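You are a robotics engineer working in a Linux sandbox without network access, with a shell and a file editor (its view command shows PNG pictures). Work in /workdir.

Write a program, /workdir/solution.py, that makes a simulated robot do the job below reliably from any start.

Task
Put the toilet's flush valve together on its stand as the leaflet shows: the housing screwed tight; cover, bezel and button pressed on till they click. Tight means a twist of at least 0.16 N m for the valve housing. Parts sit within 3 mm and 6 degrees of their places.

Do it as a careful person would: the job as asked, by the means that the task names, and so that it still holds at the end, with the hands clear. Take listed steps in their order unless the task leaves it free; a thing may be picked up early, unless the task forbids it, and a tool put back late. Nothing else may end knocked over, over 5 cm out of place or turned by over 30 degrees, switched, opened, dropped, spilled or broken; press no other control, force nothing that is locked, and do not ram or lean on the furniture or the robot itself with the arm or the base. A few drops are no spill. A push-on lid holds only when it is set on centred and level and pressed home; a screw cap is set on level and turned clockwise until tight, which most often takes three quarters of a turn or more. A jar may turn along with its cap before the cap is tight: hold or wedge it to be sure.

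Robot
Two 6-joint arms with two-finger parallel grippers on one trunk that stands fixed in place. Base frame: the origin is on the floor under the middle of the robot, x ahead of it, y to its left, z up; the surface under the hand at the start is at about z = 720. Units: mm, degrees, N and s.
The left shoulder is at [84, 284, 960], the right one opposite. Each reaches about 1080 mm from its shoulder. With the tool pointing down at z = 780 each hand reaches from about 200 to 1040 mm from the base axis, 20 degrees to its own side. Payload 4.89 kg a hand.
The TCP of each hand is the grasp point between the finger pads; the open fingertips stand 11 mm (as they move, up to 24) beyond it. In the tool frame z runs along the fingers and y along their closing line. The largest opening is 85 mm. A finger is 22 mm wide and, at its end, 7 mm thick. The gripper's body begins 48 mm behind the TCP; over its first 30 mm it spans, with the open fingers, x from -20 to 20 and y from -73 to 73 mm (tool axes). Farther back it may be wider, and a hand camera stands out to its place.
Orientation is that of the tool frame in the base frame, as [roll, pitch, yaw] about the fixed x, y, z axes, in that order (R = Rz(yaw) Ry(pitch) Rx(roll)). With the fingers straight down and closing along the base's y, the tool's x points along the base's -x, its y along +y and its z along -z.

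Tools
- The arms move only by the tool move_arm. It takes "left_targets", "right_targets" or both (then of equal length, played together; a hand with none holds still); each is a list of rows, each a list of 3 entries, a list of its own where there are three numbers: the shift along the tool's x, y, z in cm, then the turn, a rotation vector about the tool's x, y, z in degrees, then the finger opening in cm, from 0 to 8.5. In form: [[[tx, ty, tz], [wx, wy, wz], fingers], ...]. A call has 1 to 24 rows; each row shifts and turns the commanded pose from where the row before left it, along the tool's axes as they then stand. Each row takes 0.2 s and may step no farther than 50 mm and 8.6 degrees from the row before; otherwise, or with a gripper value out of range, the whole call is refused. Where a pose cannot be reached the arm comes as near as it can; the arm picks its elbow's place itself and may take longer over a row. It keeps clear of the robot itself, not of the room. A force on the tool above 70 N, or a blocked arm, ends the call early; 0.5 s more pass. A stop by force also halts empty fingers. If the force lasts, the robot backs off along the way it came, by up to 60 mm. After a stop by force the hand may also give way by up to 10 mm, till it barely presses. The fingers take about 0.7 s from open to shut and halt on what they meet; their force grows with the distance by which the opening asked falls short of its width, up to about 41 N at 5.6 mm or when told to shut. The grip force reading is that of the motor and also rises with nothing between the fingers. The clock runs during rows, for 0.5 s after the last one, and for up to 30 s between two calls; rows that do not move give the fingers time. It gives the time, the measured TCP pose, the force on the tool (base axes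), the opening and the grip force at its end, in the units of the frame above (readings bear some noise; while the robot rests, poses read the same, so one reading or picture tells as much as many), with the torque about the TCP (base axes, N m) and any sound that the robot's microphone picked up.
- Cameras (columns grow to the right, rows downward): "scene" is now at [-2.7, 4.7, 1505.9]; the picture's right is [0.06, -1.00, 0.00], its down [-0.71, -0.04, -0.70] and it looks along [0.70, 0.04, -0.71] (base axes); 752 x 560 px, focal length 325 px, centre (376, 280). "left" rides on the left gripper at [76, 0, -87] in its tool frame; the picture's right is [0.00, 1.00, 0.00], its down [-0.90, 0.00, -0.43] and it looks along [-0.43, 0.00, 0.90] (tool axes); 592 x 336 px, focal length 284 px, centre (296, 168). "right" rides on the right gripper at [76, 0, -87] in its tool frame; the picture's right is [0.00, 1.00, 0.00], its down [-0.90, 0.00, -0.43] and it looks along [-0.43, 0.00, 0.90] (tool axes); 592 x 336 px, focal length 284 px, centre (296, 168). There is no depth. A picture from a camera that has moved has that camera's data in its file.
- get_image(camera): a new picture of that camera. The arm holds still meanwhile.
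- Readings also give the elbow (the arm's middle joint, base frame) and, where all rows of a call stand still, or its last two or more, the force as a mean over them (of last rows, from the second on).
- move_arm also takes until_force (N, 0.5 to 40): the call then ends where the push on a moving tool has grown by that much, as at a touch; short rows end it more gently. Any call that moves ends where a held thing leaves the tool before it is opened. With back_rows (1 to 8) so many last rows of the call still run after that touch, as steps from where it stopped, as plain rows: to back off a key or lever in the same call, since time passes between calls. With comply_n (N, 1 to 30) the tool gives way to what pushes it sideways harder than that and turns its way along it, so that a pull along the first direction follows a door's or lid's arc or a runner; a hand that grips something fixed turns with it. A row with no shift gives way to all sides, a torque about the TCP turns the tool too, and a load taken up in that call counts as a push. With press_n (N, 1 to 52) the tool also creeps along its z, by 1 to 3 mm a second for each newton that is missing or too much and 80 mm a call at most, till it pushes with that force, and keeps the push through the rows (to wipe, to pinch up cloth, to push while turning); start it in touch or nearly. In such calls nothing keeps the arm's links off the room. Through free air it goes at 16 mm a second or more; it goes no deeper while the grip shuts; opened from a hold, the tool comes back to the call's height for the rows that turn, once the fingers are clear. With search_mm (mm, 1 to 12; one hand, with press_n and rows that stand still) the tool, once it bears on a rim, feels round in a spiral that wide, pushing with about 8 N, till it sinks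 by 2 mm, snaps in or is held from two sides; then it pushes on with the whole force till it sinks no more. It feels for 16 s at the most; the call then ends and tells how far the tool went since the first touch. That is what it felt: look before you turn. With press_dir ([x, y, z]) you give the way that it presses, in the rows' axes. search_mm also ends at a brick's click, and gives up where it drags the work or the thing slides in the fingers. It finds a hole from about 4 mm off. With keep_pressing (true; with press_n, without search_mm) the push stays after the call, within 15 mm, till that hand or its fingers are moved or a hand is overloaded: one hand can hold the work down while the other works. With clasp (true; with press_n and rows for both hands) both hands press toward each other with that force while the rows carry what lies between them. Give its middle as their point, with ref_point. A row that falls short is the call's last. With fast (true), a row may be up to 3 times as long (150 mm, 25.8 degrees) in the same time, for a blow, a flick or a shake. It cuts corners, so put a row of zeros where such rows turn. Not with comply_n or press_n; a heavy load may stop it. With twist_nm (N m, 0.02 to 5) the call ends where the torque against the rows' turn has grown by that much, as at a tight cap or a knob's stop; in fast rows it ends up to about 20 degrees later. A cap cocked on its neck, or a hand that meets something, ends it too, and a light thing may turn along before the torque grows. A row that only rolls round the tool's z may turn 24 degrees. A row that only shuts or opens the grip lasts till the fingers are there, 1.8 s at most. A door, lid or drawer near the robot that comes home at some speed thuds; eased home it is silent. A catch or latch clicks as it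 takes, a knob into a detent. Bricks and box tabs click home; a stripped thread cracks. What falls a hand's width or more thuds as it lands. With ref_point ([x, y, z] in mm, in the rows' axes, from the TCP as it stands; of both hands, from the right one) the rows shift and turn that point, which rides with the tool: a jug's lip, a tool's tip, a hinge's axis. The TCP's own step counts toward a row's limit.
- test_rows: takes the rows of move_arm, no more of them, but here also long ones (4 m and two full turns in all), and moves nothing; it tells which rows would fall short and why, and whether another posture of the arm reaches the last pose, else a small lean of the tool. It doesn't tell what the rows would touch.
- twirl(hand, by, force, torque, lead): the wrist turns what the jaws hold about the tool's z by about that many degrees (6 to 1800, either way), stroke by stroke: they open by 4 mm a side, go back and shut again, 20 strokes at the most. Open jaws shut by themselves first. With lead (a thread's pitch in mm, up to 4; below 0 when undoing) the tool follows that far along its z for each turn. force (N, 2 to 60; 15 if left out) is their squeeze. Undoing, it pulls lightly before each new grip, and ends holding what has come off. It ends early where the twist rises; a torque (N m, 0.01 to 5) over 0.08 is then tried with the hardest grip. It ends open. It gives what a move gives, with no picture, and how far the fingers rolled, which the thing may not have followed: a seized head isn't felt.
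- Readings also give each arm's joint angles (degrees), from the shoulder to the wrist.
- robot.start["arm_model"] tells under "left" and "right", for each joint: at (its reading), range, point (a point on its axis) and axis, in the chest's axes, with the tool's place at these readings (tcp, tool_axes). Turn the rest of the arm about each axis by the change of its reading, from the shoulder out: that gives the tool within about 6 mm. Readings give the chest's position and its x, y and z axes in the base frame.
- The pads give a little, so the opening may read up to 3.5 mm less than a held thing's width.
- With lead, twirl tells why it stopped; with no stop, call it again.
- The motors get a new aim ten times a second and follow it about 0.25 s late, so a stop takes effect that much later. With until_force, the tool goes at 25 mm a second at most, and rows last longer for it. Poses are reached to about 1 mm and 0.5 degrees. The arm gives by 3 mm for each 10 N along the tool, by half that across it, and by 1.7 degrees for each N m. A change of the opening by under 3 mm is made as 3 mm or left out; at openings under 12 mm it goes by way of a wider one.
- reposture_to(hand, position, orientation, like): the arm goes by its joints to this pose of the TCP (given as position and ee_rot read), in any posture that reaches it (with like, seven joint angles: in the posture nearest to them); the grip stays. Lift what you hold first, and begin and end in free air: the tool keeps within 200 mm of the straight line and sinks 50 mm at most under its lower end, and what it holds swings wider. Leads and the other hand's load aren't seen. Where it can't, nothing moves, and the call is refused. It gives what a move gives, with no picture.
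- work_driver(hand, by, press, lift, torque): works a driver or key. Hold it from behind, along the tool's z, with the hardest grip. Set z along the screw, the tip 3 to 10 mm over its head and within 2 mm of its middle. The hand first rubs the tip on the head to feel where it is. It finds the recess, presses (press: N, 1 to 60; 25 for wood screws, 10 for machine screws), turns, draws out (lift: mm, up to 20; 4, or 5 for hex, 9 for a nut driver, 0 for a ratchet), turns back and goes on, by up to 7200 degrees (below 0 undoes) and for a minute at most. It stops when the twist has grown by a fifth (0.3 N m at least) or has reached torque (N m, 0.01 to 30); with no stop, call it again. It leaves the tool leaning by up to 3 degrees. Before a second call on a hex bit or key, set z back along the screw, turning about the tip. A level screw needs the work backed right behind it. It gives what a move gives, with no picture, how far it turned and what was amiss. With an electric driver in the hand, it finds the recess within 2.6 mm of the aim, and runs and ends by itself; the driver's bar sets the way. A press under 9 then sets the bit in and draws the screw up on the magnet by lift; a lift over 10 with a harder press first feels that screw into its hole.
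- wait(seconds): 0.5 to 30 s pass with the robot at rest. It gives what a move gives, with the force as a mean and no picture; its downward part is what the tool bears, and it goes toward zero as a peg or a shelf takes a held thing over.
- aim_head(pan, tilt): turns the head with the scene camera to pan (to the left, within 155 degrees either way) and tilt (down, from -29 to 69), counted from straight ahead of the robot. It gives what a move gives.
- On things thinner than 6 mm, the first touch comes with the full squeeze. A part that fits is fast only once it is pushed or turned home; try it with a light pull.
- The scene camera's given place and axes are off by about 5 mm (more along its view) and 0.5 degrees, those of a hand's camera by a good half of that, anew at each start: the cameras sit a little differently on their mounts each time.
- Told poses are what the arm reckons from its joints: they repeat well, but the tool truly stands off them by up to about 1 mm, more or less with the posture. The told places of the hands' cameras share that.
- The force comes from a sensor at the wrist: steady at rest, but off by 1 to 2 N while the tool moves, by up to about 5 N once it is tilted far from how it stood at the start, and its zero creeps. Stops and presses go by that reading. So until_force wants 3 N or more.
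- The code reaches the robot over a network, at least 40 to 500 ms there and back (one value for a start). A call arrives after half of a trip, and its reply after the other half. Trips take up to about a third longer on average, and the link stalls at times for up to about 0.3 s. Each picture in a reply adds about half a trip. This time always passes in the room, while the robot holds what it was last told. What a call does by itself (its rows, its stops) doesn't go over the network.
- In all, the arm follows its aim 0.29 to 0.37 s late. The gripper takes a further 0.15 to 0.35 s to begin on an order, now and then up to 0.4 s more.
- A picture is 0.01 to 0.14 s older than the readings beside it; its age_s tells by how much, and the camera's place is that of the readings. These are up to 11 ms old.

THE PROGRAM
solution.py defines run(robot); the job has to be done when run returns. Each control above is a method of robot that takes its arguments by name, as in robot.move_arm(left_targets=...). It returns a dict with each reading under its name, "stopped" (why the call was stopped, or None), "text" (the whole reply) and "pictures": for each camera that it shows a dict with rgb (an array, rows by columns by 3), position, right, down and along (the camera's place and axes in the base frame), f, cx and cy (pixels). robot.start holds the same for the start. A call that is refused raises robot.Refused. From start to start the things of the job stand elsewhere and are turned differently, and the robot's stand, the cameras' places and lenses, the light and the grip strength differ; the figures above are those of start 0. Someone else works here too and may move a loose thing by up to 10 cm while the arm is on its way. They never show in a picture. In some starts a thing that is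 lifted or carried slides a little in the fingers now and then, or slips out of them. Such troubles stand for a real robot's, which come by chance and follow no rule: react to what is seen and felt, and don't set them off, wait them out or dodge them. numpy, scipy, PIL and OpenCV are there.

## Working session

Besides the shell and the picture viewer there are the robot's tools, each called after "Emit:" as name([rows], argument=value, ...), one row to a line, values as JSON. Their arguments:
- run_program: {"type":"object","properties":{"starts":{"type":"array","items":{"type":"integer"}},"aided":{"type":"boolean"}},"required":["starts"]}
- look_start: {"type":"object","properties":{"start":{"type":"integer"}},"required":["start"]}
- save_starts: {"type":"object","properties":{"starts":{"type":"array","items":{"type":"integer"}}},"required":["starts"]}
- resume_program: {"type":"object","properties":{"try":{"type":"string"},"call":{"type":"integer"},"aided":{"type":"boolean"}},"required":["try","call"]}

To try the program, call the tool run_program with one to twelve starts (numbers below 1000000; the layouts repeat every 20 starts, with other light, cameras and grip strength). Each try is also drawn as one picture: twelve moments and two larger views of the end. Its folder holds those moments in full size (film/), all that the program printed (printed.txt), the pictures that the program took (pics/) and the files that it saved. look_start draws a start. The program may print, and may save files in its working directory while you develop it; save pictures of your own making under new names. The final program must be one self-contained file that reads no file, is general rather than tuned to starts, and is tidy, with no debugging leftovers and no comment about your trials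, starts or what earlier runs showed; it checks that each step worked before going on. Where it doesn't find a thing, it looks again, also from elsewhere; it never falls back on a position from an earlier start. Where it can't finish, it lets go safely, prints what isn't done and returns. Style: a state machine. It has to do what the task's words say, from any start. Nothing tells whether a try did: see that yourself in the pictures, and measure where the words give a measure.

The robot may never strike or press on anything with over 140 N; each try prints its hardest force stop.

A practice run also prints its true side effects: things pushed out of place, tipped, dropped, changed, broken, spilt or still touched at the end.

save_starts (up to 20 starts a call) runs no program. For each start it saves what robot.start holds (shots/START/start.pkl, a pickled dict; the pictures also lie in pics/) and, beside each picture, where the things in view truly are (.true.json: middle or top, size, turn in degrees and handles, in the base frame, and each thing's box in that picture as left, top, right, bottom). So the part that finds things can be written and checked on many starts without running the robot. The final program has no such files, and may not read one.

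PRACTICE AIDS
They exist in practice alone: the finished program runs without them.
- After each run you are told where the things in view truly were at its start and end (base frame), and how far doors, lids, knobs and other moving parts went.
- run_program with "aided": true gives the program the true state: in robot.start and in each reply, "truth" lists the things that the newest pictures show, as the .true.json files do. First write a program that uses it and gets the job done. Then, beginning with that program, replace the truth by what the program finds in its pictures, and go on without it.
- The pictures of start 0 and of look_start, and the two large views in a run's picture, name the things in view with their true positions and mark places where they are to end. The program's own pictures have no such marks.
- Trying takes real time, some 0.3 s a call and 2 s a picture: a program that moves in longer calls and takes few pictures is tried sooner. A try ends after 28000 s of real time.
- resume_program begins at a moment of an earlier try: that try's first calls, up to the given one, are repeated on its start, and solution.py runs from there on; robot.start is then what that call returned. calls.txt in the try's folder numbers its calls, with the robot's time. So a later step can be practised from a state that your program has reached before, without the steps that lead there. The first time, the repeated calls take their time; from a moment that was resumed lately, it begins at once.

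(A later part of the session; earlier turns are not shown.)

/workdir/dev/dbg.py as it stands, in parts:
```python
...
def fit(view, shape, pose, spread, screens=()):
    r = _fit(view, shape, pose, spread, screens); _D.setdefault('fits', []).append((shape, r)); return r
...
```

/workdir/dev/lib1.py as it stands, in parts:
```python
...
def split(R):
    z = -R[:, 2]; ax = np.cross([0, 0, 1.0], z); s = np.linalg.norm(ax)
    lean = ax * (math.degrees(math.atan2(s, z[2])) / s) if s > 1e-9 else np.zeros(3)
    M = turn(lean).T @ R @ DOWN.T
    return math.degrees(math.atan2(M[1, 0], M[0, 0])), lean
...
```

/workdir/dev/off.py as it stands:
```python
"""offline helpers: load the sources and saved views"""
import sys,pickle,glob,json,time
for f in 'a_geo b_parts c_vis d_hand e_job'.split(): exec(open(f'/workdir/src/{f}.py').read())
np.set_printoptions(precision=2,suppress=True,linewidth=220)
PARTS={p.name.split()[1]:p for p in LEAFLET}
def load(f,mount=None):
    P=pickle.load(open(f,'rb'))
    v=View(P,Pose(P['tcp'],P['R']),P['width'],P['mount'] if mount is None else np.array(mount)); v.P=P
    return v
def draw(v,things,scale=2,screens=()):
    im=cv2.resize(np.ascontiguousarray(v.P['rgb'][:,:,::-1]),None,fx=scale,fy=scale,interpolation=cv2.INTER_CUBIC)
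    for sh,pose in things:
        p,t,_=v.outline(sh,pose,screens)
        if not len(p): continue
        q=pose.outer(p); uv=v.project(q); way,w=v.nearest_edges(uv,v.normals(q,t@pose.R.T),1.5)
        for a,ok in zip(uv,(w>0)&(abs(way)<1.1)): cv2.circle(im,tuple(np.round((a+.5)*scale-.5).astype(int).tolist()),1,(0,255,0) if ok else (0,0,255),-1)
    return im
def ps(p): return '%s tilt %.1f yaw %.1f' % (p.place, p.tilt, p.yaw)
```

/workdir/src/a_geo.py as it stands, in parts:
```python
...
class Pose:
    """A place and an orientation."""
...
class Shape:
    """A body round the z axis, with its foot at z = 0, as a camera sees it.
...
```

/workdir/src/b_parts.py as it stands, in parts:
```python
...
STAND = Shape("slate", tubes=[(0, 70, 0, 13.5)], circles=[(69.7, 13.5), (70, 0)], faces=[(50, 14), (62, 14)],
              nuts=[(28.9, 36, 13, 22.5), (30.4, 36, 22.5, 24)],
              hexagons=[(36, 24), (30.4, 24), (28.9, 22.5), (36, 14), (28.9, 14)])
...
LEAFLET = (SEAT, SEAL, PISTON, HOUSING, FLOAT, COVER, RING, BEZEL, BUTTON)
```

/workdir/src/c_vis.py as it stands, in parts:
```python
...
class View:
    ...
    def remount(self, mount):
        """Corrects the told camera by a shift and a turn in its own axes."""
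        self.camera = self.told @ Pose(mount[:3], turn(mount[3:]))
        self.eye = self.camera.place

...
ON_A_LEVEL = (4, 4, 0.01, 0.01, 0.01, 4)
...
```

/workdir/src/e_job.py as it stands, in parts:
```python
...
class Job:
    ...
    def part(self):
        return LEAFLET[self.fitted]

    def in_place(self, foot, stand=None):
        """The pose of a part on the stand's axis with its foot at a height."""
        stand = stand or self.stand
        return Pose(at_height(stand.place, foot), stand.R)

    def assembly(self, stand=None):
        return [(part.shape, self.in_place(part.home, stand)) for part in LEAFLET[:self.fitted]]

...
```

```bash
cd /workdir && cat > dev/lg.sh <<'E'
#!/bin/bash
sed -e 's/| stand TRUE.*//' -e 's/lean \[[^]]*\] //' -e 's/  */ /g' -e 's/e on the tool changed by as much as was asked/TOUCH/' -e "s/{'until_force': /{uf/" -e 's/\.0\b//g' -e 's/Tz -\?0.0[012] //' $1/log.txt | cut -c1-${2:-190}
E
chmod +x dev/lg.sh; dev/lg.sh runs/019_start1 | sed -n 176,400p | grep -v "PIC\|ADVANCE" | awk '/^SEEK|^GRIP/{skip=1} /^CARRY|^CHECK/{skip=0} {if(!skip || /stock|hold|gripped|stand/) print}'
```

```text
RELEASE valve housing
 210 r n2 w78 -> [636.6 69.9 831.4] yaw 14.5 F [0.4 0.1 0.1] w 78.4 TRUE [635, 70, 793] yaw 96 tilt 0 z [764, 822]
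 211.8 r n5 w78 -> [636.7 70.2 903.1] yaw 14 F [ 0.3 -0.8 0.1] w 78.4 TRUE [635, 70, 793] yaw 96 tilt 0 z [764, 822]
 213 r n2 w78 -> [637.1 69.8 907.2] yaw 14.5 F [1. 0.3 0.1] w 78.4 TRUE [635, 70, 793] yaw 96 tilt 0 z [764, 822]
CHECK valve housing
 214.8 r n5 w85 -> [655.3 68.9 919.2] yaw -0 F [0.1 0. 0. ] w 85.2 TRUE [635, 70, 793] yaw 96 tilt 0 z [764, 822]
 stand True [635.36 69.04 720. ] tilt 0 yaw -0.8 0.67
 check [634.41 69.47 766.14] tilt 0.6 yaw -1.3 0.75
 stand True [634.47 69.74 720. ] tilt 0 yaw 0.1 0.76
 stock ring [619. 340. 730.] 0.88; float [724. 340. 729.] 0.82
 hold True [ 0.02 0.07 40.34] axis [ 0. -0.01 -1. ] 0.86 world [725.28 340.17 728.96] tilt 0.3 yaw -0
 gripped at [725.28 339.99 729. ] tilt 0 yaw -0
CARRY valve float
 235 l n12 w36 -> [633.3 69.3 928.4] yaw 0 F [0.6 0.1 0.1] w 44 TRUE [633, 69, 903] yaw -90 tilt 0 z [888, 918]
 hold True [-0.16 0.07 40.68] axis [ 0. -0. -1.] 0.84 world [633.46 69.37 887.72] tilt 0.3 yaw -0
 stand True [635.28 70.04 720. ] tilt 0 yaw -3.2 0.81
 237 l n2 w36 -> [635.1 70.4 922.4] yaw -0 F [ 0.2 -0.1 -0.5] w 44 TRUE [635, 70, 897] yaw -90 tilt 1 z [882, 912]
INSERT valve float
 243.8 l n27 w36 {uf6} -> [635.8 70.1 848.8] yaw -0 F [-0.3 0. 1. ] Tz 0.03 w 44 TOUCH TRUE [636, 70, 823] yaw -90 tilt 0 z [808, 839]
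RELEASE valve float
 245.6 l n2 w64 -> [635.8 70.2 848.8] yaw -0 F [0. 0.4 0.4] w 63.5 TRUE [636, 70, 823] yaw -90 tilt 0 z [808, 838]
 247.4 l n5 w64 -> [635.4 70. 910.5] yaw -0 F [ 0.7 0.2 -0.6] w 63.9 TRUE [636, 70, 823] yaw -90 tilt 0 z [808, 838]
CHECK valve float
 248.8 l n3 w85 -> [655.3 70.2 920.2] yaw 0 F [-0.3 -0.5 0.2] w 85.2 TRUE [636, 70, 823] yaw -90 tilt 0 z [808, 838]
 stand True [634.35 69.2 720. ] tilt 0 yaw -1.5 0.76
 check [634.54 68.9 809.8 ] tilt 2.1 yaw -0.5 0.82
 stand True [634.94 69.29 720. ] tilt 0 yaw -0 0.74
 stock cover [ 611. -215. 728.] 0.92; button [ 674. -147. 729.] 0.77; bezel [611. -87. 729.] 0.67
 hold True [-0.22 -0.24 29.95] axis [ 0.01 0. -1. ] 0.90 world [ 611.36 -215.24 729.55] tilt 0.4 yaw -0
 gripped at [ 611.35 -214.53 729. ] tilt 0 yaw 0
CARRY valve cover
 269.6 r n12 w52 -> [635.1 69.9 917.8] yaw -0 F [0.2 0.4 0.2] w 60.1 TRUE [635, 70, 902] yaw -90 tilt 0 z [887, 917]
 hold True [-0.34 -0.43 29.94] axis [ 0.01 0. -1. ] 0.82 world [635.33 69.58 887.86] tilt 0.6 yaw -0.1
 stand True [635.92 69.51 720. ] tilt 0 yaw 4.4 0.78
 271.7 r n2 w52 -> [636. 69. 911.6] yaw -0 F [ 0.5 0.1 -0.6] w 60.1 TRUE [635, 69, 896] yaw -90 tilt 1 z [881, 912]
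INSERT valve cover
 277.2 r n24 w52 {uf6} -> [635.2 69.8 847.9] yaw 0.1 F [0.7 0. 1.3] w 60.1 TOUCH TRUE [634, 70, 833] yaw -90 tilt 1 z [817, 848]
RELEASE valve cover
 279 r n2 w80 -> [635.2 69.8 848. ] yaw -0 F [ 0.4 -0.2 0.2] w 80 TRUE [634, 70, 833] yaw -90 tilt 0 z [818, 848]
 280.6 r n4 w80 -> [634.7 69.6 905.8] yaw -0 F [ 0.6 0.3 -0.2] w 80 TRUE [634, 70, 833] yaw -90 tilt 0 z [818, 848]
CHECK valve cover
 282 r n3 w85 -> [655.9 69.6 919.7] yaw 0.1 F [-0.2 -0.8 -0.2] w 84.9 TRUE [634, 70, 833] yaw -90 tilt 0 z [818, 848]
 stand True [635.22 68.73 720. ] tilt 0 yaw -3.3 0.64
 check [634.92 69.5 818.03] tilt 0.9 yaw -3.9 0.94
PRESS valve cover
 284.7 r n3 w34 -> [635.5 67.9 908. ] yaw 0.1 F [ 0.8 0.1 -0.1] w 34.4 TRUE [634, 70, 833] yaw -90 tilt 0 z [818, 848]
 285.9 r n2 w34 -> [635. 69.5 908. ] yaw 0.1 F [ 0.4 -0.7 0.4] w 34.4 TRUE [634, 70, 833] yaw -90 tilt 0 z [818, 848]
 289.8 r n15 w34 {uf4} -> [635.5 69.8 870.6] yaw 0.1 F [0.2 0.3 1. ] w 34.4 TOUCH TRUE [635, 70, 833] yaw -90 tilt 0 z [817, 848]
 291.5 r n5 w34 {'press_n': 22} -> [636.3 70.2 869. ] yaw 0.1 F [-2.3 -1.2 22.6] w 35.3 snap TRUE [635, 70, 831] yaw -90 tilt 0 z [816, 846]
 292.7 r n2 w34 -> [635.7 69.2 871.6] yaw 0.1 F [ 0.4 0.1 -0.3] w 34.4 TRUE [635, 70, 831] yaw -90 tilt 0 z [816, 846]
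 293.9 r n2 w34 -> [634.2 69.8 908.4] yaw 0.1 F [ 1. -0.3 -0.2] w 34.4 TRUE [635, 70, 831] yaw -90 tilt 0 z [816, 846]
 stand True [634.53 70.38 720. ] tilt 0 yaw 0 0.73
 stock ring [619. 340. 729.] 0.93
 hold True [-0.8 -0.25 26.21] axis [ 0.02 0. -1. ] 0.79 world [620.51 339.79 728.78] tilt 1.1 yaw -0
 gripped at [620.02 339.93 729. ] tilt 0 yaw -0
CARRY spacer ring
 313.5 l n14 w30 -> [635.9 70.6 915.3] yaw 60.2 F [ 0.1 0.4 -0.2] w 38.1 TRUE [636, 71, 895] yaw -30 tilt 1 z [889, 902]
 hold True [-0.92 0.36 26.44] axis [ 0.01 0. -1. ] 0.78 world [635.7 71.08 888.85] tilt 0.5 yaw 60.2
 stand True [635.08 69.98 720. ] tilt 0 yaw -2.8 0.82
 315.5 l n2 w30 -> [634.8 69.2 908.2] yaw 60.1 F [0.5 0.2 0.2] w 38.1 TRUE [635, 69, 888] yaw -30 tilt 1 z [882, 894]
INSERT spacer ring
 319.1 l n14 w30 {uf6} -> [635. 69.3 872.4] yaw 60.1 F [-0.2 0.3 1. ] w 38.1 TOUCH TRUE [635, 69, 852] yaw -30 tilt 0 z [846, 858]
RELEASE spacer ring
 320.7 l n2 w58 -> [635. 69.4 872.5] yaw 60.1 F [ 0.1 0.6 -0.1] w 58 TRUE [635, 69, 852] yaw -30 tilt 0 z [846, 858]
 322.1 l n3 w58 -> [635. 69.4 912.2] yaw 60.1 F [ 0. 0.3 -0.7] w 58 TRUE [635, 69, 852] yaw -30 tilt 0 z [846, 858]
CHECK spacer ring
 325.1 l n11 w85 -> [654.6 69.7 919.6] yaw -0 F [-0.5 0.2 -0.1] w 85.2 TRUE [635, 69, 852] yaw -30 tilt 0 z [846, 858]
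 stand True [634.51 69.23 720. ] tilt 0 yaw -3.1 0.78
 check [634.56 69.32 847.15] tilt 1.3 yaw -3.1 0.87
 stand True [634.01 70.17 720. ] tilt 0 yaw -0.1 0.83
 stock button [ 675. -146. 729.] 0.79; bezel [610. -86. 729.] 0.76
 hold True [ 0.02 0.02 29.07] axis [-0.01 -0.01 -1. ] 0.75 world [611.58 -85.93 729.03] tilt 0.5 yaw -0
 gripped at [611.01 -86.29 729. ] tilt 0 yaw 0
CARRY button bezel
 340.6 l n9 w44 -> [632.6 70.1 917.9] yaw 0 F [ 0. 0.1 -0.9] w 52.1 TRUE [632, 70, 902] yaw -90 tilt 1 z [888, 915]
 hold True [ 0.84 -0.01 29.03] axis [-0.01 -0.01 -1. ] 0.70 world [632.06 70.09 888.87] tilt 0.4 yaw 0.4
 stand True [635.34 69.86 720. ] tilt 0 yaw -2.8 0.84
 342.7 l n2 w44 -> [636.2 69.7 910.9] yaw -0 F [0.3 0.3 0.2] w 52.1 TRUE [636, 70, 895] yaw -90 tilt 1 z [881, 908]
INSERT button bezel
 344.9 l n7 w44 {uf6} -> [636.2 69.8 896.8] yaw -0 F [-0.1 0.4 1.3] w 52.1 TOUCH TRUE [636, 70, 880] yaw -90 tilt 1 z [867, 894]
RELEASE button bezel
 346.5 l n2 w72 -> [636.2 69.8 896.8] yaw -0 F [0.1 0. 0.2] w 72.8 TRUE [636, 70, 880] yaw -90 tilt 0 z [867, 893]
 347.9 l n3 w72 -> [636.1 69.9 923.7] yaw -0 F [ 0.3 0. -0.3] w 72.8 TRUE [636, 70, 880] yaw -90 tilt 0 z [867, 893]
CHECK button bezel
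 349.2 l n3 w85 -> [654.8 69.9 934.7] yaw 0 F [-0.2 0.1 -0.3] w 85.2 TRUE [636, 70, 880] yaw -90 tilt 0 z [867, 893]
 stand True [634.73 69.19 720. ] tilt 0 yaw -2.6 0.78
 check [635.86 69.83 867.13] tilt 1 yaw -2.6 0.87
PRESS button bezel
 352 l n3 w0 -> [635.2 69.3 925.5] yaw 0 F [ 0.9 -0.1 0. ] w 0 TRUE [636, 70, 880] yaw -90 tilt 0 z [867, 893]
 354.4 l n8 w0 {uf4} -> [635.6 69.2 907.4] yaw 0 F [ 0.2 -0.3 1.3] w 0 TOUCH TRUE [636, 70, 880] yaw -90 tilt 0 z [867, 893]
 356.2 l n5 w0 {'press_n': 22} -> [636.4 68.4 906.5] yaw -0 F [-1.3 1.4 22.5] w 0 TRUE [637, 69, 880] yaw -90 tilt 0 z [867, 893]
 358 l n5 w0 {'press_n': 36} -> [636.7 68.5 905.2] yaw -0 F [-3.3 1.9 35.4] w 0 snap TRUE [637, 69, 879] yaw -90 tilt 1 z [865, 892]
 359.1 l n2 w0 -> [635.8 69.1 908.4] yaw 0 F [ 0.3 0.2 -0.4] w 0 TRUE [636, 70, 879] yaw -90 tilt 0 z [866, 892]
 360.3 l n2 w0 -> [634.4 69.1 926.1] yaw 0 F [-0.1 -0.2 -0.9] w 0 TRUE [636, 70, 879] yaw -90 tilt 0 z [866, 892]
 stand True [634.98 69.69 720. ] tilt 0 yaw -0.5 0.73
 stock button [ 675. -147. 730.] 0.91
 hold True [ 0.03 0.06 34.07] axis [ 0. -0. -1.] 0.82 world [ 675.53 -146.66 729.33] tilt 0.3 yaw 0
 gripped at [ 675.53 -146.49 729. ] tilt 0 yaw 0
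CARRY flush button
 381.1 r n14 w32 -> [635.9 68.7 938.9] yaw -60 F [-0.1 0.3 0. ] w 40 TRUE [635, 70, 914] yaw -150 tilt 1 z [904, 924]
 hold True [ 0.27 0.33 33.91] axis [ 0.01 -0. -1. ] 0.79 world [635.83 69.24 904.99] tilt 0.1 yaw -60.1
 stand True [635.32 68.92 720. ] tilt 0 yaw -4.7 0.74
 383 r n2 w32 -> [635.6 68.5 930.3] yaw -60.5 F [0.6 0.5 0.3] w 40 TRUE [635, 70, 906] yaw -150 tilt 1 z [896, 915]
INSERT flush button
 385.3 r n7 w32 {uf6} -> [636. 68.6 917.9] yaw -60.5 F [0.9 0.1 1.1] w 40 TOUCH TRUE [636, 70, 893] yaw -150 tilt 1 z [883, 903]
RELEASE flush button
 387.1 r n2 w60 -> [636. 68.6 917.9] yaw -60.5 F [0.7 0. 0.1] w 60.5 TRUE [636, 70, 893] yaw -150 tilt 0 z [883, 902]
 388.2 r n2 w60 -> [635.9 68.5 935.7] yaw -60.5 F [ 0.4 0.5 -0.7] w 60.5 TRUE [636, 70, 893] yaw -150 tilt 0 z [883, 902]
CHECK flush button
 391.2 r n11 w85 -> [654.7 69.2 943.9] yaw -0 F [-0.2 0.1 -0.3] w 85.2 TRUE [636, 70, 893] yaw -150 tilt 0 z [883, 902]
 stand True [634.94 68.53 720. ] tilt 0 yaw -3.2 0.77
 check [634.93 68.08 884.43] tilt 2.4 yaw -3 0.50
PRESS flush button
 393.9 r n3 w0 -> [634.9 68.4 934.1] yaw -0 F [0.6 0.6 0.6] w 0 TRUE [636, 70, 893] yaw -150 tilt 0 z [883, 902]
 395.7 r n5 w0 {uf4} -> [635.1 68.4 926.2] yaw -0 F [0.1 0.6 1.4] w 0 TOUCH TRUE [636, 70, 893] yaw -150 tilt 0 z [883, 902]
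 397.4 r n5 w0 {'press_n': 22} -> [635.7 68.9 925.7] yaw 0 F [-1.5 -0.1 21.1] w 0 TRUE [637, 70, 893] yaw -150 tilt 0 z [883, 902]
 399.2 r n5 w0 {'press_n': 36} -> [635.9 69.1 924.3] yaw 0.1 F [-3. -1.7 36.7] Tz 0.03 w 0 snap TRUE [637, 71, 891] yaw -150 tilt 0 z [882, 901]
 400.4 r n2 w0 -> [635.2 68. 926.8] yaw 0.1 F [0.9 0.1 0. ] w 0 TRUE [636, 70, 892] yaw -150 tilt 0 z [882, 901]
 401.6 r n2 w0 -> [634.6 68.5 934. ] yaw 0.1 F [0.1 0.3 0.2] w 0 TRUE [636, 70, 892] yaw -150 tilt 0 z [882, 901]
CLEAR 
 404.8 r n12 w0 -> [ 540. -399.8 962.3] yaw 0.1 F [ 0.3 0.9 -0.2] w 0 
```

```bash
cd /workdir && cat > dev/t1.py <<'E'
exec(open('/workdir/dev/off.py').read())
ims=[]
for f in sys.argv[1:]:
    f=glob.glob(f)[0]
    v=load(f); P=v.P; J=Job.__new__(Job); J.stand=Pose(*P['stand']); J.fitted=P['fitted']
    held=[(LEAFLET[J.fitted].shape,v.tool@Pose(*P['hold']))] if P['hold'] else []
    sc=J.assembly()+held
    if 'check' in f: sc.append((J.part.shape,J.in_place(J.part.home)))
    c=P['truth']['valve stand']['centre']
    pose,m=fit(v,STAND,Pose([c[0],c[1],720]),ON_A_LEVEL,sc); print(f,ps(pose),m)
    ims.append(draw(v,[(STAND,pose)],3,sc)[0:640,480:1300])
cv2.imwrite('/workdir/pics/m.jpg',np.vstack([np.hstack(ims[i:i+2]) for i in range(0,len(ims),2)]))
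E
python3 dev/t1.py 'runs/019_start1/v*carry_piston*' 'runs/019_start1/v*carry_cover*' 'runs/019_start1/v*carry_button*' 'runs/019_start1/v*check_button*'
```

```text
runs/019_start1/v022_carry_piston.pkl [635.78  69.54 720.  ] tilt 0.0 yaw -0.6 0.8102189781021898
runs/019_start1/v037_carry_cover.pkl [636.04  69.33 720.  ] tilt 0.0 yaw 0.8 0.7751937984496124
runs/019_start1/v052_carry_button.pkl [635.58  68.97 720.  ] tilt 0.0 yaw -0.7 0.667953667953668
runs/019_start1/v053_check_button.pkl [635.26  69.22 720.  ] tilt 0.0 yaw 0.7 0.7169811320754716
```

View /workdir/pics/m.jpg

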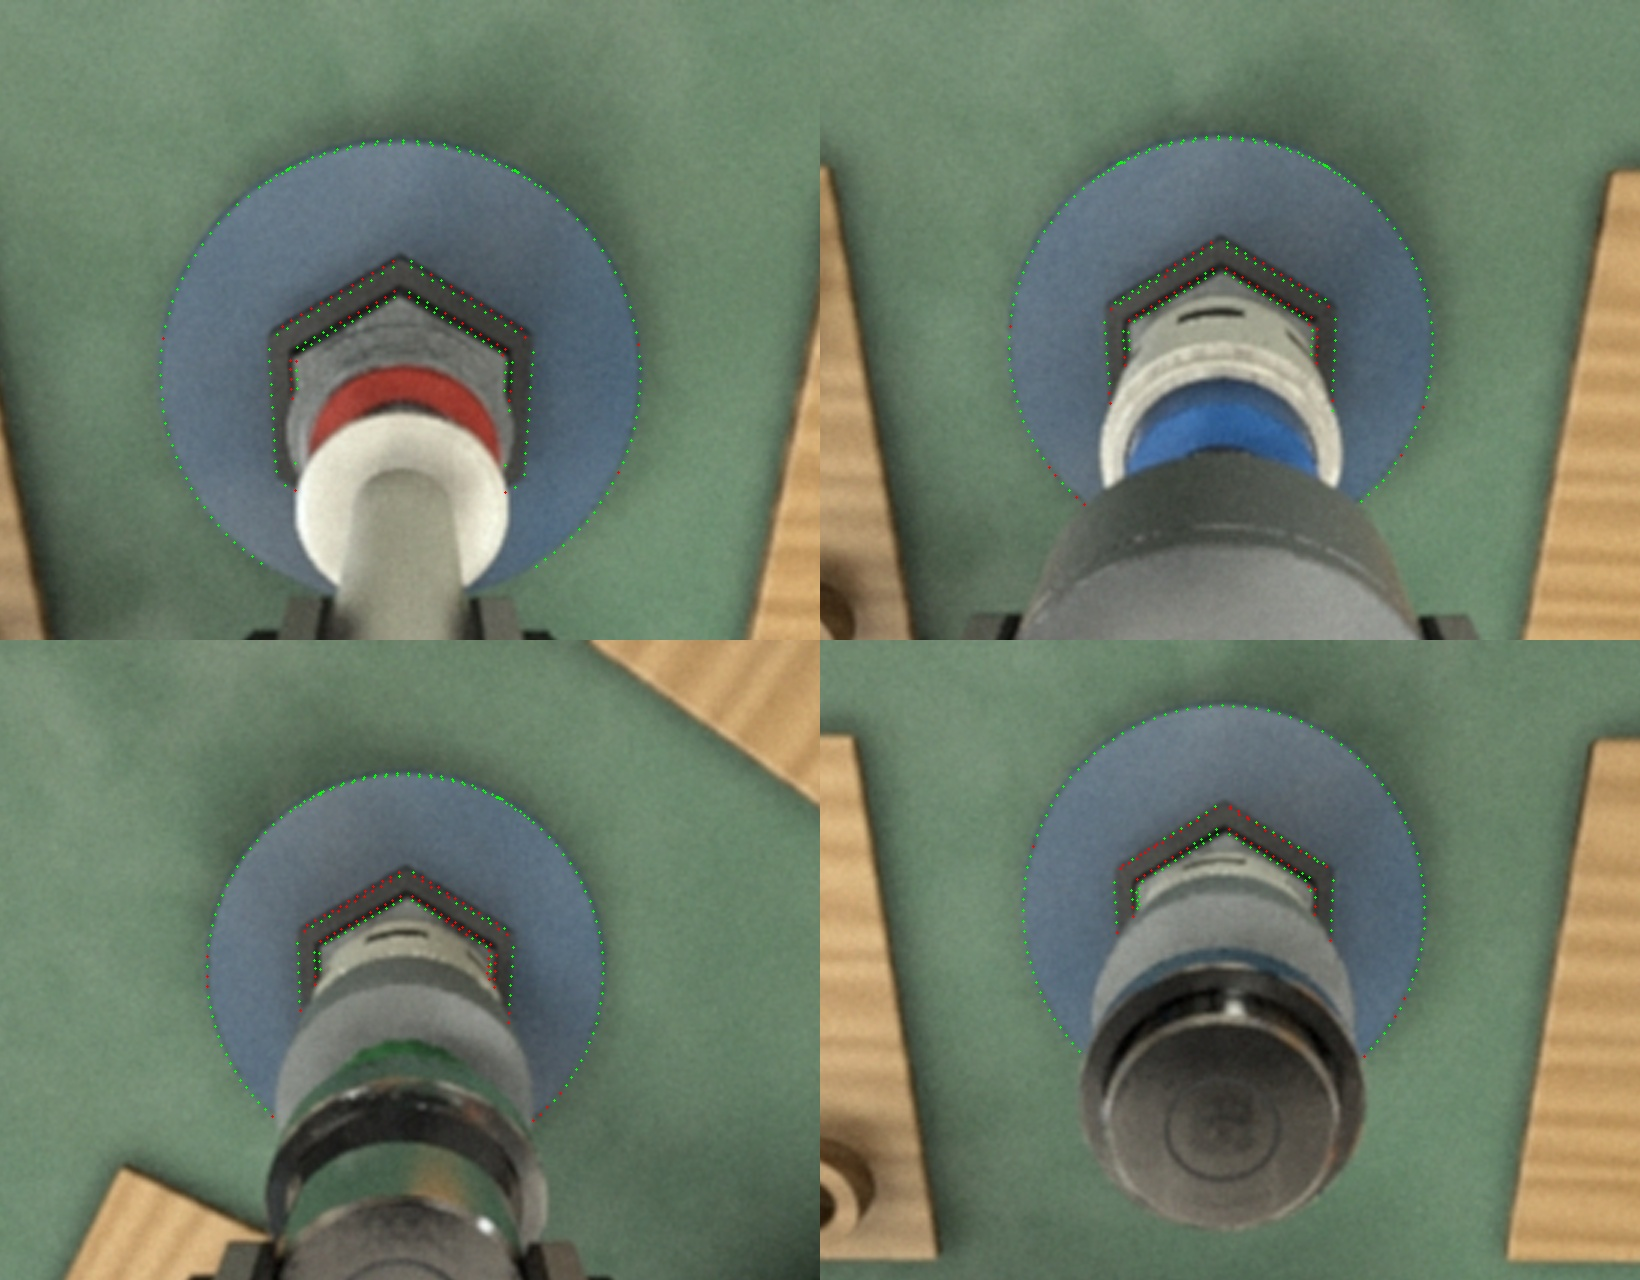

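```bash
cd /workdir && cat > dev/t2.py <<'E'
exec(open('/workdir/dev/off.py').read())
V={'full':STAND,
 'rim':Shape("slate", tubes=[(0, 70, 0, 13.5)], circles=[(69.7, 13.5), (70, 0)], faces=[(50, 14), (62, 14)]),
 'top':Shape("slate", tubes=[(0, 70, 0, 13.5)], circles=[(69.9, 13.5)], faces=[(50, 14), (62, 14)]),
 'hex2':Shape("slate", tubes=[(0, 70, 0, 13.5)], circles=[(69.7, 13.5), (70, 0)], faces=[(50, 14), (62, 14)],nuts=[(0,36,13,24)],hexagons=[(36,14),(36,24)])}
for run in sys.argv[1:]:
  res={}
  for f in sorted(glob.glob(run+'/v*.pkl')):
    if not any(k in f for k in('carry','check','calib')): continue
    v=load(f); P=v.P
    if 'calib' in f:
        m=[pickle.load(open(g,'rb')) for g in sorted(glob.glob(run+'/v*.pkl'))]; v.remount([q['mount'] for q in m if q['side']==P['side']][-1])
    J=Job.__new__(Job); J.stand=Pose(*P['stand']); J.fitted=P['fitted']
    held=[(LEAFLET[J.fitted].shape,v.tool@Pose(*P['hold']))] if P['hold'] else []
    sc=J.assembly()+held
    if 'check' in f: sc.append((J.part.shape,J.in_place(J.part.home)))
    c=P['truth']['valve stand']['centre']
    print('%-26s'%f.split('/')[-1],P['side'][0],'%4.0f'%v.tool.place[2],end=' ')
    for k,sh in V.items():
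        pose,m=fit(v,sh,Pose([c[0],c[1],720]),ON_A_LEVEL,sc); print('| %5.2f %5.2f %4.1f %.2f'%(*(pose.place[:2]-c[:2]),pose.yaw,m),end=' ')
    print()
E
python3 dev/t2.py runs/019_start1 runs/019_start2
```

```text
v001_calibrate_seat.pkl    r  974 |  0.31 -0.75 -0.8 0.85 |  0.49 -0.69 -0.3 0.92 |  0.44 -0.90 -0.3 0.88 |  0.44 -0.60 -0.1 0.89 
v002_calibrate_seat.pkl    r  795 |  0.56 -0.84 -0.1 0.88 |  0.97 -1.16 -0.7 0.86 |  1.14 -0.96 -0.4 0.86 |  0.66 -0.95 -0.2 0.92 
v003_calibrate_seat.pkl    r  796 |  0.51 -0.54 -0.1 0.85 |  1.26 -0.41  2.9 0.90 |  1.39 -0.32  2.4 0.78 |  0.48 -0.56 -0.0 0.82 
v004_calibrate_seat.pkl    r  795 |  0.38 -0.86 -0.2 0.88 |  0.49 -1.42 -0.1 0.94 |  0.37 -1.55 -1.8 0.92 |  0.30 -1.08  0.1 0.85 
v005_calibrate_seat.pkl    l  976 | -0.06 -0.20  0.1 0.84 |  0.18 -0.09  0.0 0.91 |  0.15 -0.32  0.0 0.88 |  0.14 -0.02 -0.0 0.93 
v006_calibrate_seat.pkl    l  795 | -0.21 -0.39  0.0 0.89 |  0.17 -0.54 -0.2 0.82 |  0.38 -0.25  0.1 0.76 | -0.20 -0.48  0.0 0.88 
v007_calibrate_seat.pkl    l  794 | -0.04 -0.23  0.1 0.91 |  0.87 -0.09  3.0 0.73 |  0.88 -0.51  1.2 0.66 | -0.12 -0.26  0.1 0.90 
v008_calibrate_seat.pkl    l  795 | -0.19 -0.26  0.1 0.87 |  0.17 -1.03 -2.0 0.70 |  0.17 -1.21 -3.8 0.57 | -0.31 -0.32  0.1 0.85 
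v012_carry_seat.pkl        l  791 | -0.25 -0.25 -0.0 0.83 |  0.78 -0.03  0.9 0.84 |  0.77  0.12  1.3 0.89 | -0.25 -0.21  0.0 0.88 
v013_check_seat.pkl        l  823 |  0.02 -0.14  0.4 0.79 |  0.10  0.18  0.0 0.81 |  0.32 -0.13  0.0 0.61 |  0.04 -0.10  0.4 0.84 
v017_carry_seal.pkl        l  818 | -0.52  0.25  0.1 0.75 |  0.42  0.86 -1.1 0.81 |  0.23  1.16 -0.6 0.74 |  0.23  0.74 -1.3 0.68 
v018_check_seal.pkl        l  824 | -0.11 -0.17  0.0 0.81 |  0.15 -0.03  0.0 0.88 |  0.36 -0.22  0.0 0.72 |  0.11 -0.19  0.0 0.88 
v022_carry_piston.pkl      r  882 |  0.78 -0.46 -0.6 0.81 |  0.96 -0.51  0.8 0.98 |  0.89 -0.31  0.8 0.92 |  0.70 -0.57 -0.1 0.86 
v023_check_piston.pkl      r  920 |  0.61 -0.48  0.4 0.78 |  0.80 -0.20  0.0 0.88 |  1.00 -0.34  0.0 0.82 |  0.45 -0.69  0.0 0.81 
v027_carry_housing.pkl     r  953 |  0.85 -0.78 -0.3 0.71 |  0.71 -0.91 -0.1 0.94 |  0.69 -0.93 -0.1 0.94 |  0.60 -0.88 -0.3 0.77 
v028_check_housing.pkl     r  919 |  0.34 -0.65  1.8 0.69 |  0.52 -0.94  0.0 0.89 |  0.67 -0.92  0.0 0.85 |  0.04 -1.35 -1.7 0.78 
v032_carry_float.pkl       l  928 |  0.36  0.30  0.4 0.77 |  0.28  0.29 -0.1 0.89 |  0.31  0.30 -0.1 0.83 |  0.23  0.26  0.7 0.84 
v033_check_float.pkl       l  920 | -0.51 -0.67 -1.3 0.76 | -0.02  0.11  0.0 0.83 |  0.16  0.34  0.0 0.79 | -1.15 -0.77 -1.0 0.87 
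v037_carry_cover.pkl       r  918 |  1.04 -0.67  0.8 0.78 |  0.98 -0.80  0.5 0.96 |  0.97 -0.90  0.5 0.92 |  0.92 -0.69  0.6 0.87 
v038_check_cover.pkl       r  920 |  0.50 -0.57  0.2 0.68 |  0.61 -0.83  0.0 0.91 |  0.84 -0.69  0.0 0.89 | -0.20 -1.22 -1.4 0.80 
v042_carry_ring.pkl        l  915 |  0.13 -0.13 -1.4 0.82 |  0.07  0.08  0.0 0.92 |  0.24  0.05  0.0 0.91 |  0.02  0.03 -0.8 0.82 
v043_check_ring.pkl        l  920 | -0.71 -0.73 -1.0 0.75 |  0.01 -0.23  0.0 0.89 |  0.26  0.07  0.0 0.89 | -1.09 -0.76 -0.6 0.84 
v047_carry_bezel.pkl       l  918 |  0.32  0.12 -0.6 0.79 |  0.37  0.08 -0.2 0.87 |  0.19 -0.45 -0.0 0.90 |  0.30  0.16  0.2 0.88 
v048_check_bezel.pkl       l  935 | -0.37 -0.76 -1.7 0.77 |  0.12 -0.39  0.0 0.92 |  0.35 -0.20  0.0 0.89 | -0.94 -0.96 -0.9 0.83 
v052_carry_button.pkl      r  939 |  0.58 -1.03 -0.7 0.67 |  0.47 -1.05 -0.1 0.94 |  0.45 -1.10 -0.2 0.89 |  0.31 -1.02 -3.9 0.82 
v053_check_button.pkl      r  944 |  0.26 -0.78  0.7 0.72 |  0.29 -1.11  0.0 0.90 |  0.46 -1.16  0.0 0.89 | -0.54 -1.43 -1.3 0.87 
v001_calibrate_seat.pkl    r  975 |  0.19  0.33  0.2 0.88 |  0.44  0.38 -0.2 0.85 |  0.35 -0.06 -0.2 0.84 |  0.34  0.41  0.1 0.92 
v002_calibrate_seat.pkl    r  794 |  0.11  0.35  0.0 0.93 | -0.25  0.10  0.0 0.88 | -0.17  0.12  0.0 0.84 |  0.09  0.31  0.1 0.94 
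v003_calibrate_seat.pkl    r  796 | -0.16  0.42  0.0 0.95 |  0.15 -0.36  1.2 0.70 |  0.50 -0.46  1.3 0.68 | -0.22  0.47  0.0 0.97 
v004_calibrate_seat.pkl    r  795 |  0.10  0.30  0.1 0.91 |  0.35 -0.51 -0.1 0.72 |  0.04 -0.61 -0.8 0.69 | -0.10  0.28  0.2 0.91 
v005_calibrate_seat.pkl    l  974 | -0.52 -0.76  0.2 0.89 | -0.39 -0.81  0.2 0.92 | -0.39 -1.02  0.5 0.87 | -0.44 -0.76 -0.2 0.93 
v006_calibrate_seat.pkl    l  795 | -0.65 -0.84  0.2 0.89 | -0.23 -0.22 -0.6 0.66 | -0.02 -0.20  0.5 0.62 | -0.65 -0.89  0.2 0.85 
v007_calibrate_seat.pkl    l  795 | -0.57 -0.83  0.2 0.91 |  0.23 -0.58  3.2 0.74 |  0.31 -0.38  1.4 0.64 | -0.66 -0.80  0.2 0.88 
v008_calibrate_seat.pkl    l  795 | -0.64 -0.76  0.3 0.86 | -0.56 -1.31 -0.8 0.83 |  0.07 -1.28 -2.2 0.55 | -0.73 -0.76  0.4 0.88 
v012_carry_seat.pkl        l  792 | -0.57 -0.55  0.4 0.76 |  0.08 -0.26  0.4 0.79 |  0.31 -0.26  0.4 0.90 | -0.50 -0.38  0.6 0.80 
v013_check_seat.pkl        l  823 | -0.19 -0.64  0.3 0.87 |  0.00 -0.49  0.0 0.92 |  0.10 -0.30  0.0 0.79 |  0.03 -0.82  0.7 0.94 
v017_carry_seal.pkl        l  816 |  0.02 -0.35  1.1 0.80 |  0.53 -0.76  1.5 0.88 |  0.53 -0.50  0.8 0.85 |  0.20 -0.43  1.6 0.81 
v018_check_seal.pkl        l  825 | -0.45 -0.33  0.5 0.83 | -0.40 -0.09  0.0 0.92 | -0.33  0.10  0.0 0.82 | -0.42 -0.22  1.4 0.88 
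v022_carry_piston.pkl      r  882 |  0.92  0.25 -0.1 0.81 |  0.88  0.52  0.3 0.89 |  0.90  0.13 -0.4 0.81 |  0.90  0.35 -0.0 0.89 
v023_check_piston.pkl      r  919 | -0.71  0.31 -0.0 0.91 |  0.26  0.19  0.0 0.87 |  0.40  0.03  0.0 0.86 | -0.53  0.36  0.1 0.92 
v027_carry_housing.pkl     r  953 | -0.24  1.14  0.6 0.85 | -0.10  1.10 -0.6 0.91 | -0.07  1.17 -0.5 0.88 | -0.25  1.10  0.4 0.89 
v028_check_housing.pkl     r  920 | -0.68 -0.26 -1.3 0.82 |  0.07  0.24  0.0 0.88 |  0.24  0.24  0.0 0.86 | -0.36 -0.11 -2.0 0.71 
v032_carry_float.pkl       l  927 | -0.26 -0.83  0.0 0.78 | -0.25 -0.97  0.4 0.92 | -0.31 -0.99  0.5 0.90 | -0.28 -0.81  1.6 0.89 
v033_check_float.pkl       l  920 | -0.96 -0.05  1.8 0.75 | -0.49 -0.65  0.0 0.82 | -0.32 -0.73  0.0 0.82 | -1.34 -0.22  1.0 0.78 
v037_carry_cover.pkl       r  919 |  0.57  0.22 -1.6 0.83 |  0.62  0.48 -0.4 0.93 |  0.65  0.39 -0.5 0.92 |  0.56  0.45  1.2 0.91 
v038_check_cover.pkl       r  919 | -0.86 -0.53 -1.7 0.83 |  0.04  0.42 -0.0 0.99 |  0.21  0.31  0.0 0.89 | -1.18 -0.64 -1.0 0.88 
v042_carry_ring.pkl        l  915 | -0.80 -0.44 -0.0 0.82 | -0.64 -0.28 -0.3 0.94 | -0.66 -0.23 -0.4 0.92 | -0.90 -0.36  0.1 0.83 
v043_check_ring.pkl        l  920 | -0.72 -0.27  1.5 0.75 | -0.36 -0.63  0.0 0.92 | -0.18 -1.04 -0.0 0.96 | -0.65 -0.22  2.9 0.72 
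v047_carry_bezel.pkl       l  917 | -0.11 -0.50  2.9 0.85 | -0.10 -0.80  0.1 0.92 | -0.09 -0.95  0.2 0.86 | -0.14 -0.63  1.2 0.87 
v048_check_bezel.pkl       l  934 | -0.83 -0.75 -1.1 0.74 | -0.52 -0.67  0.0 0.92 | -0.36 -0.75  0.0 0.94 | -1.31 -1.26 -1.7 0.85 
v052_carry_button.pkl      r  938 | -0.00  0.76 -1.7 0.85 | -0.02  0.98 -0.8 0.92 |  0.08  0.94 -0.7 0.89 | -0.11  0.87 -0.2 0.95 
v053_check_button.pkl      r  944 | -1.06 -0.23 -1.3 0.87 | -0.05  0.73 -0.0 0.97 |  0.13  0.63  0.0 0.95 | -1.40 -0.31 -0.8 0.92 
```

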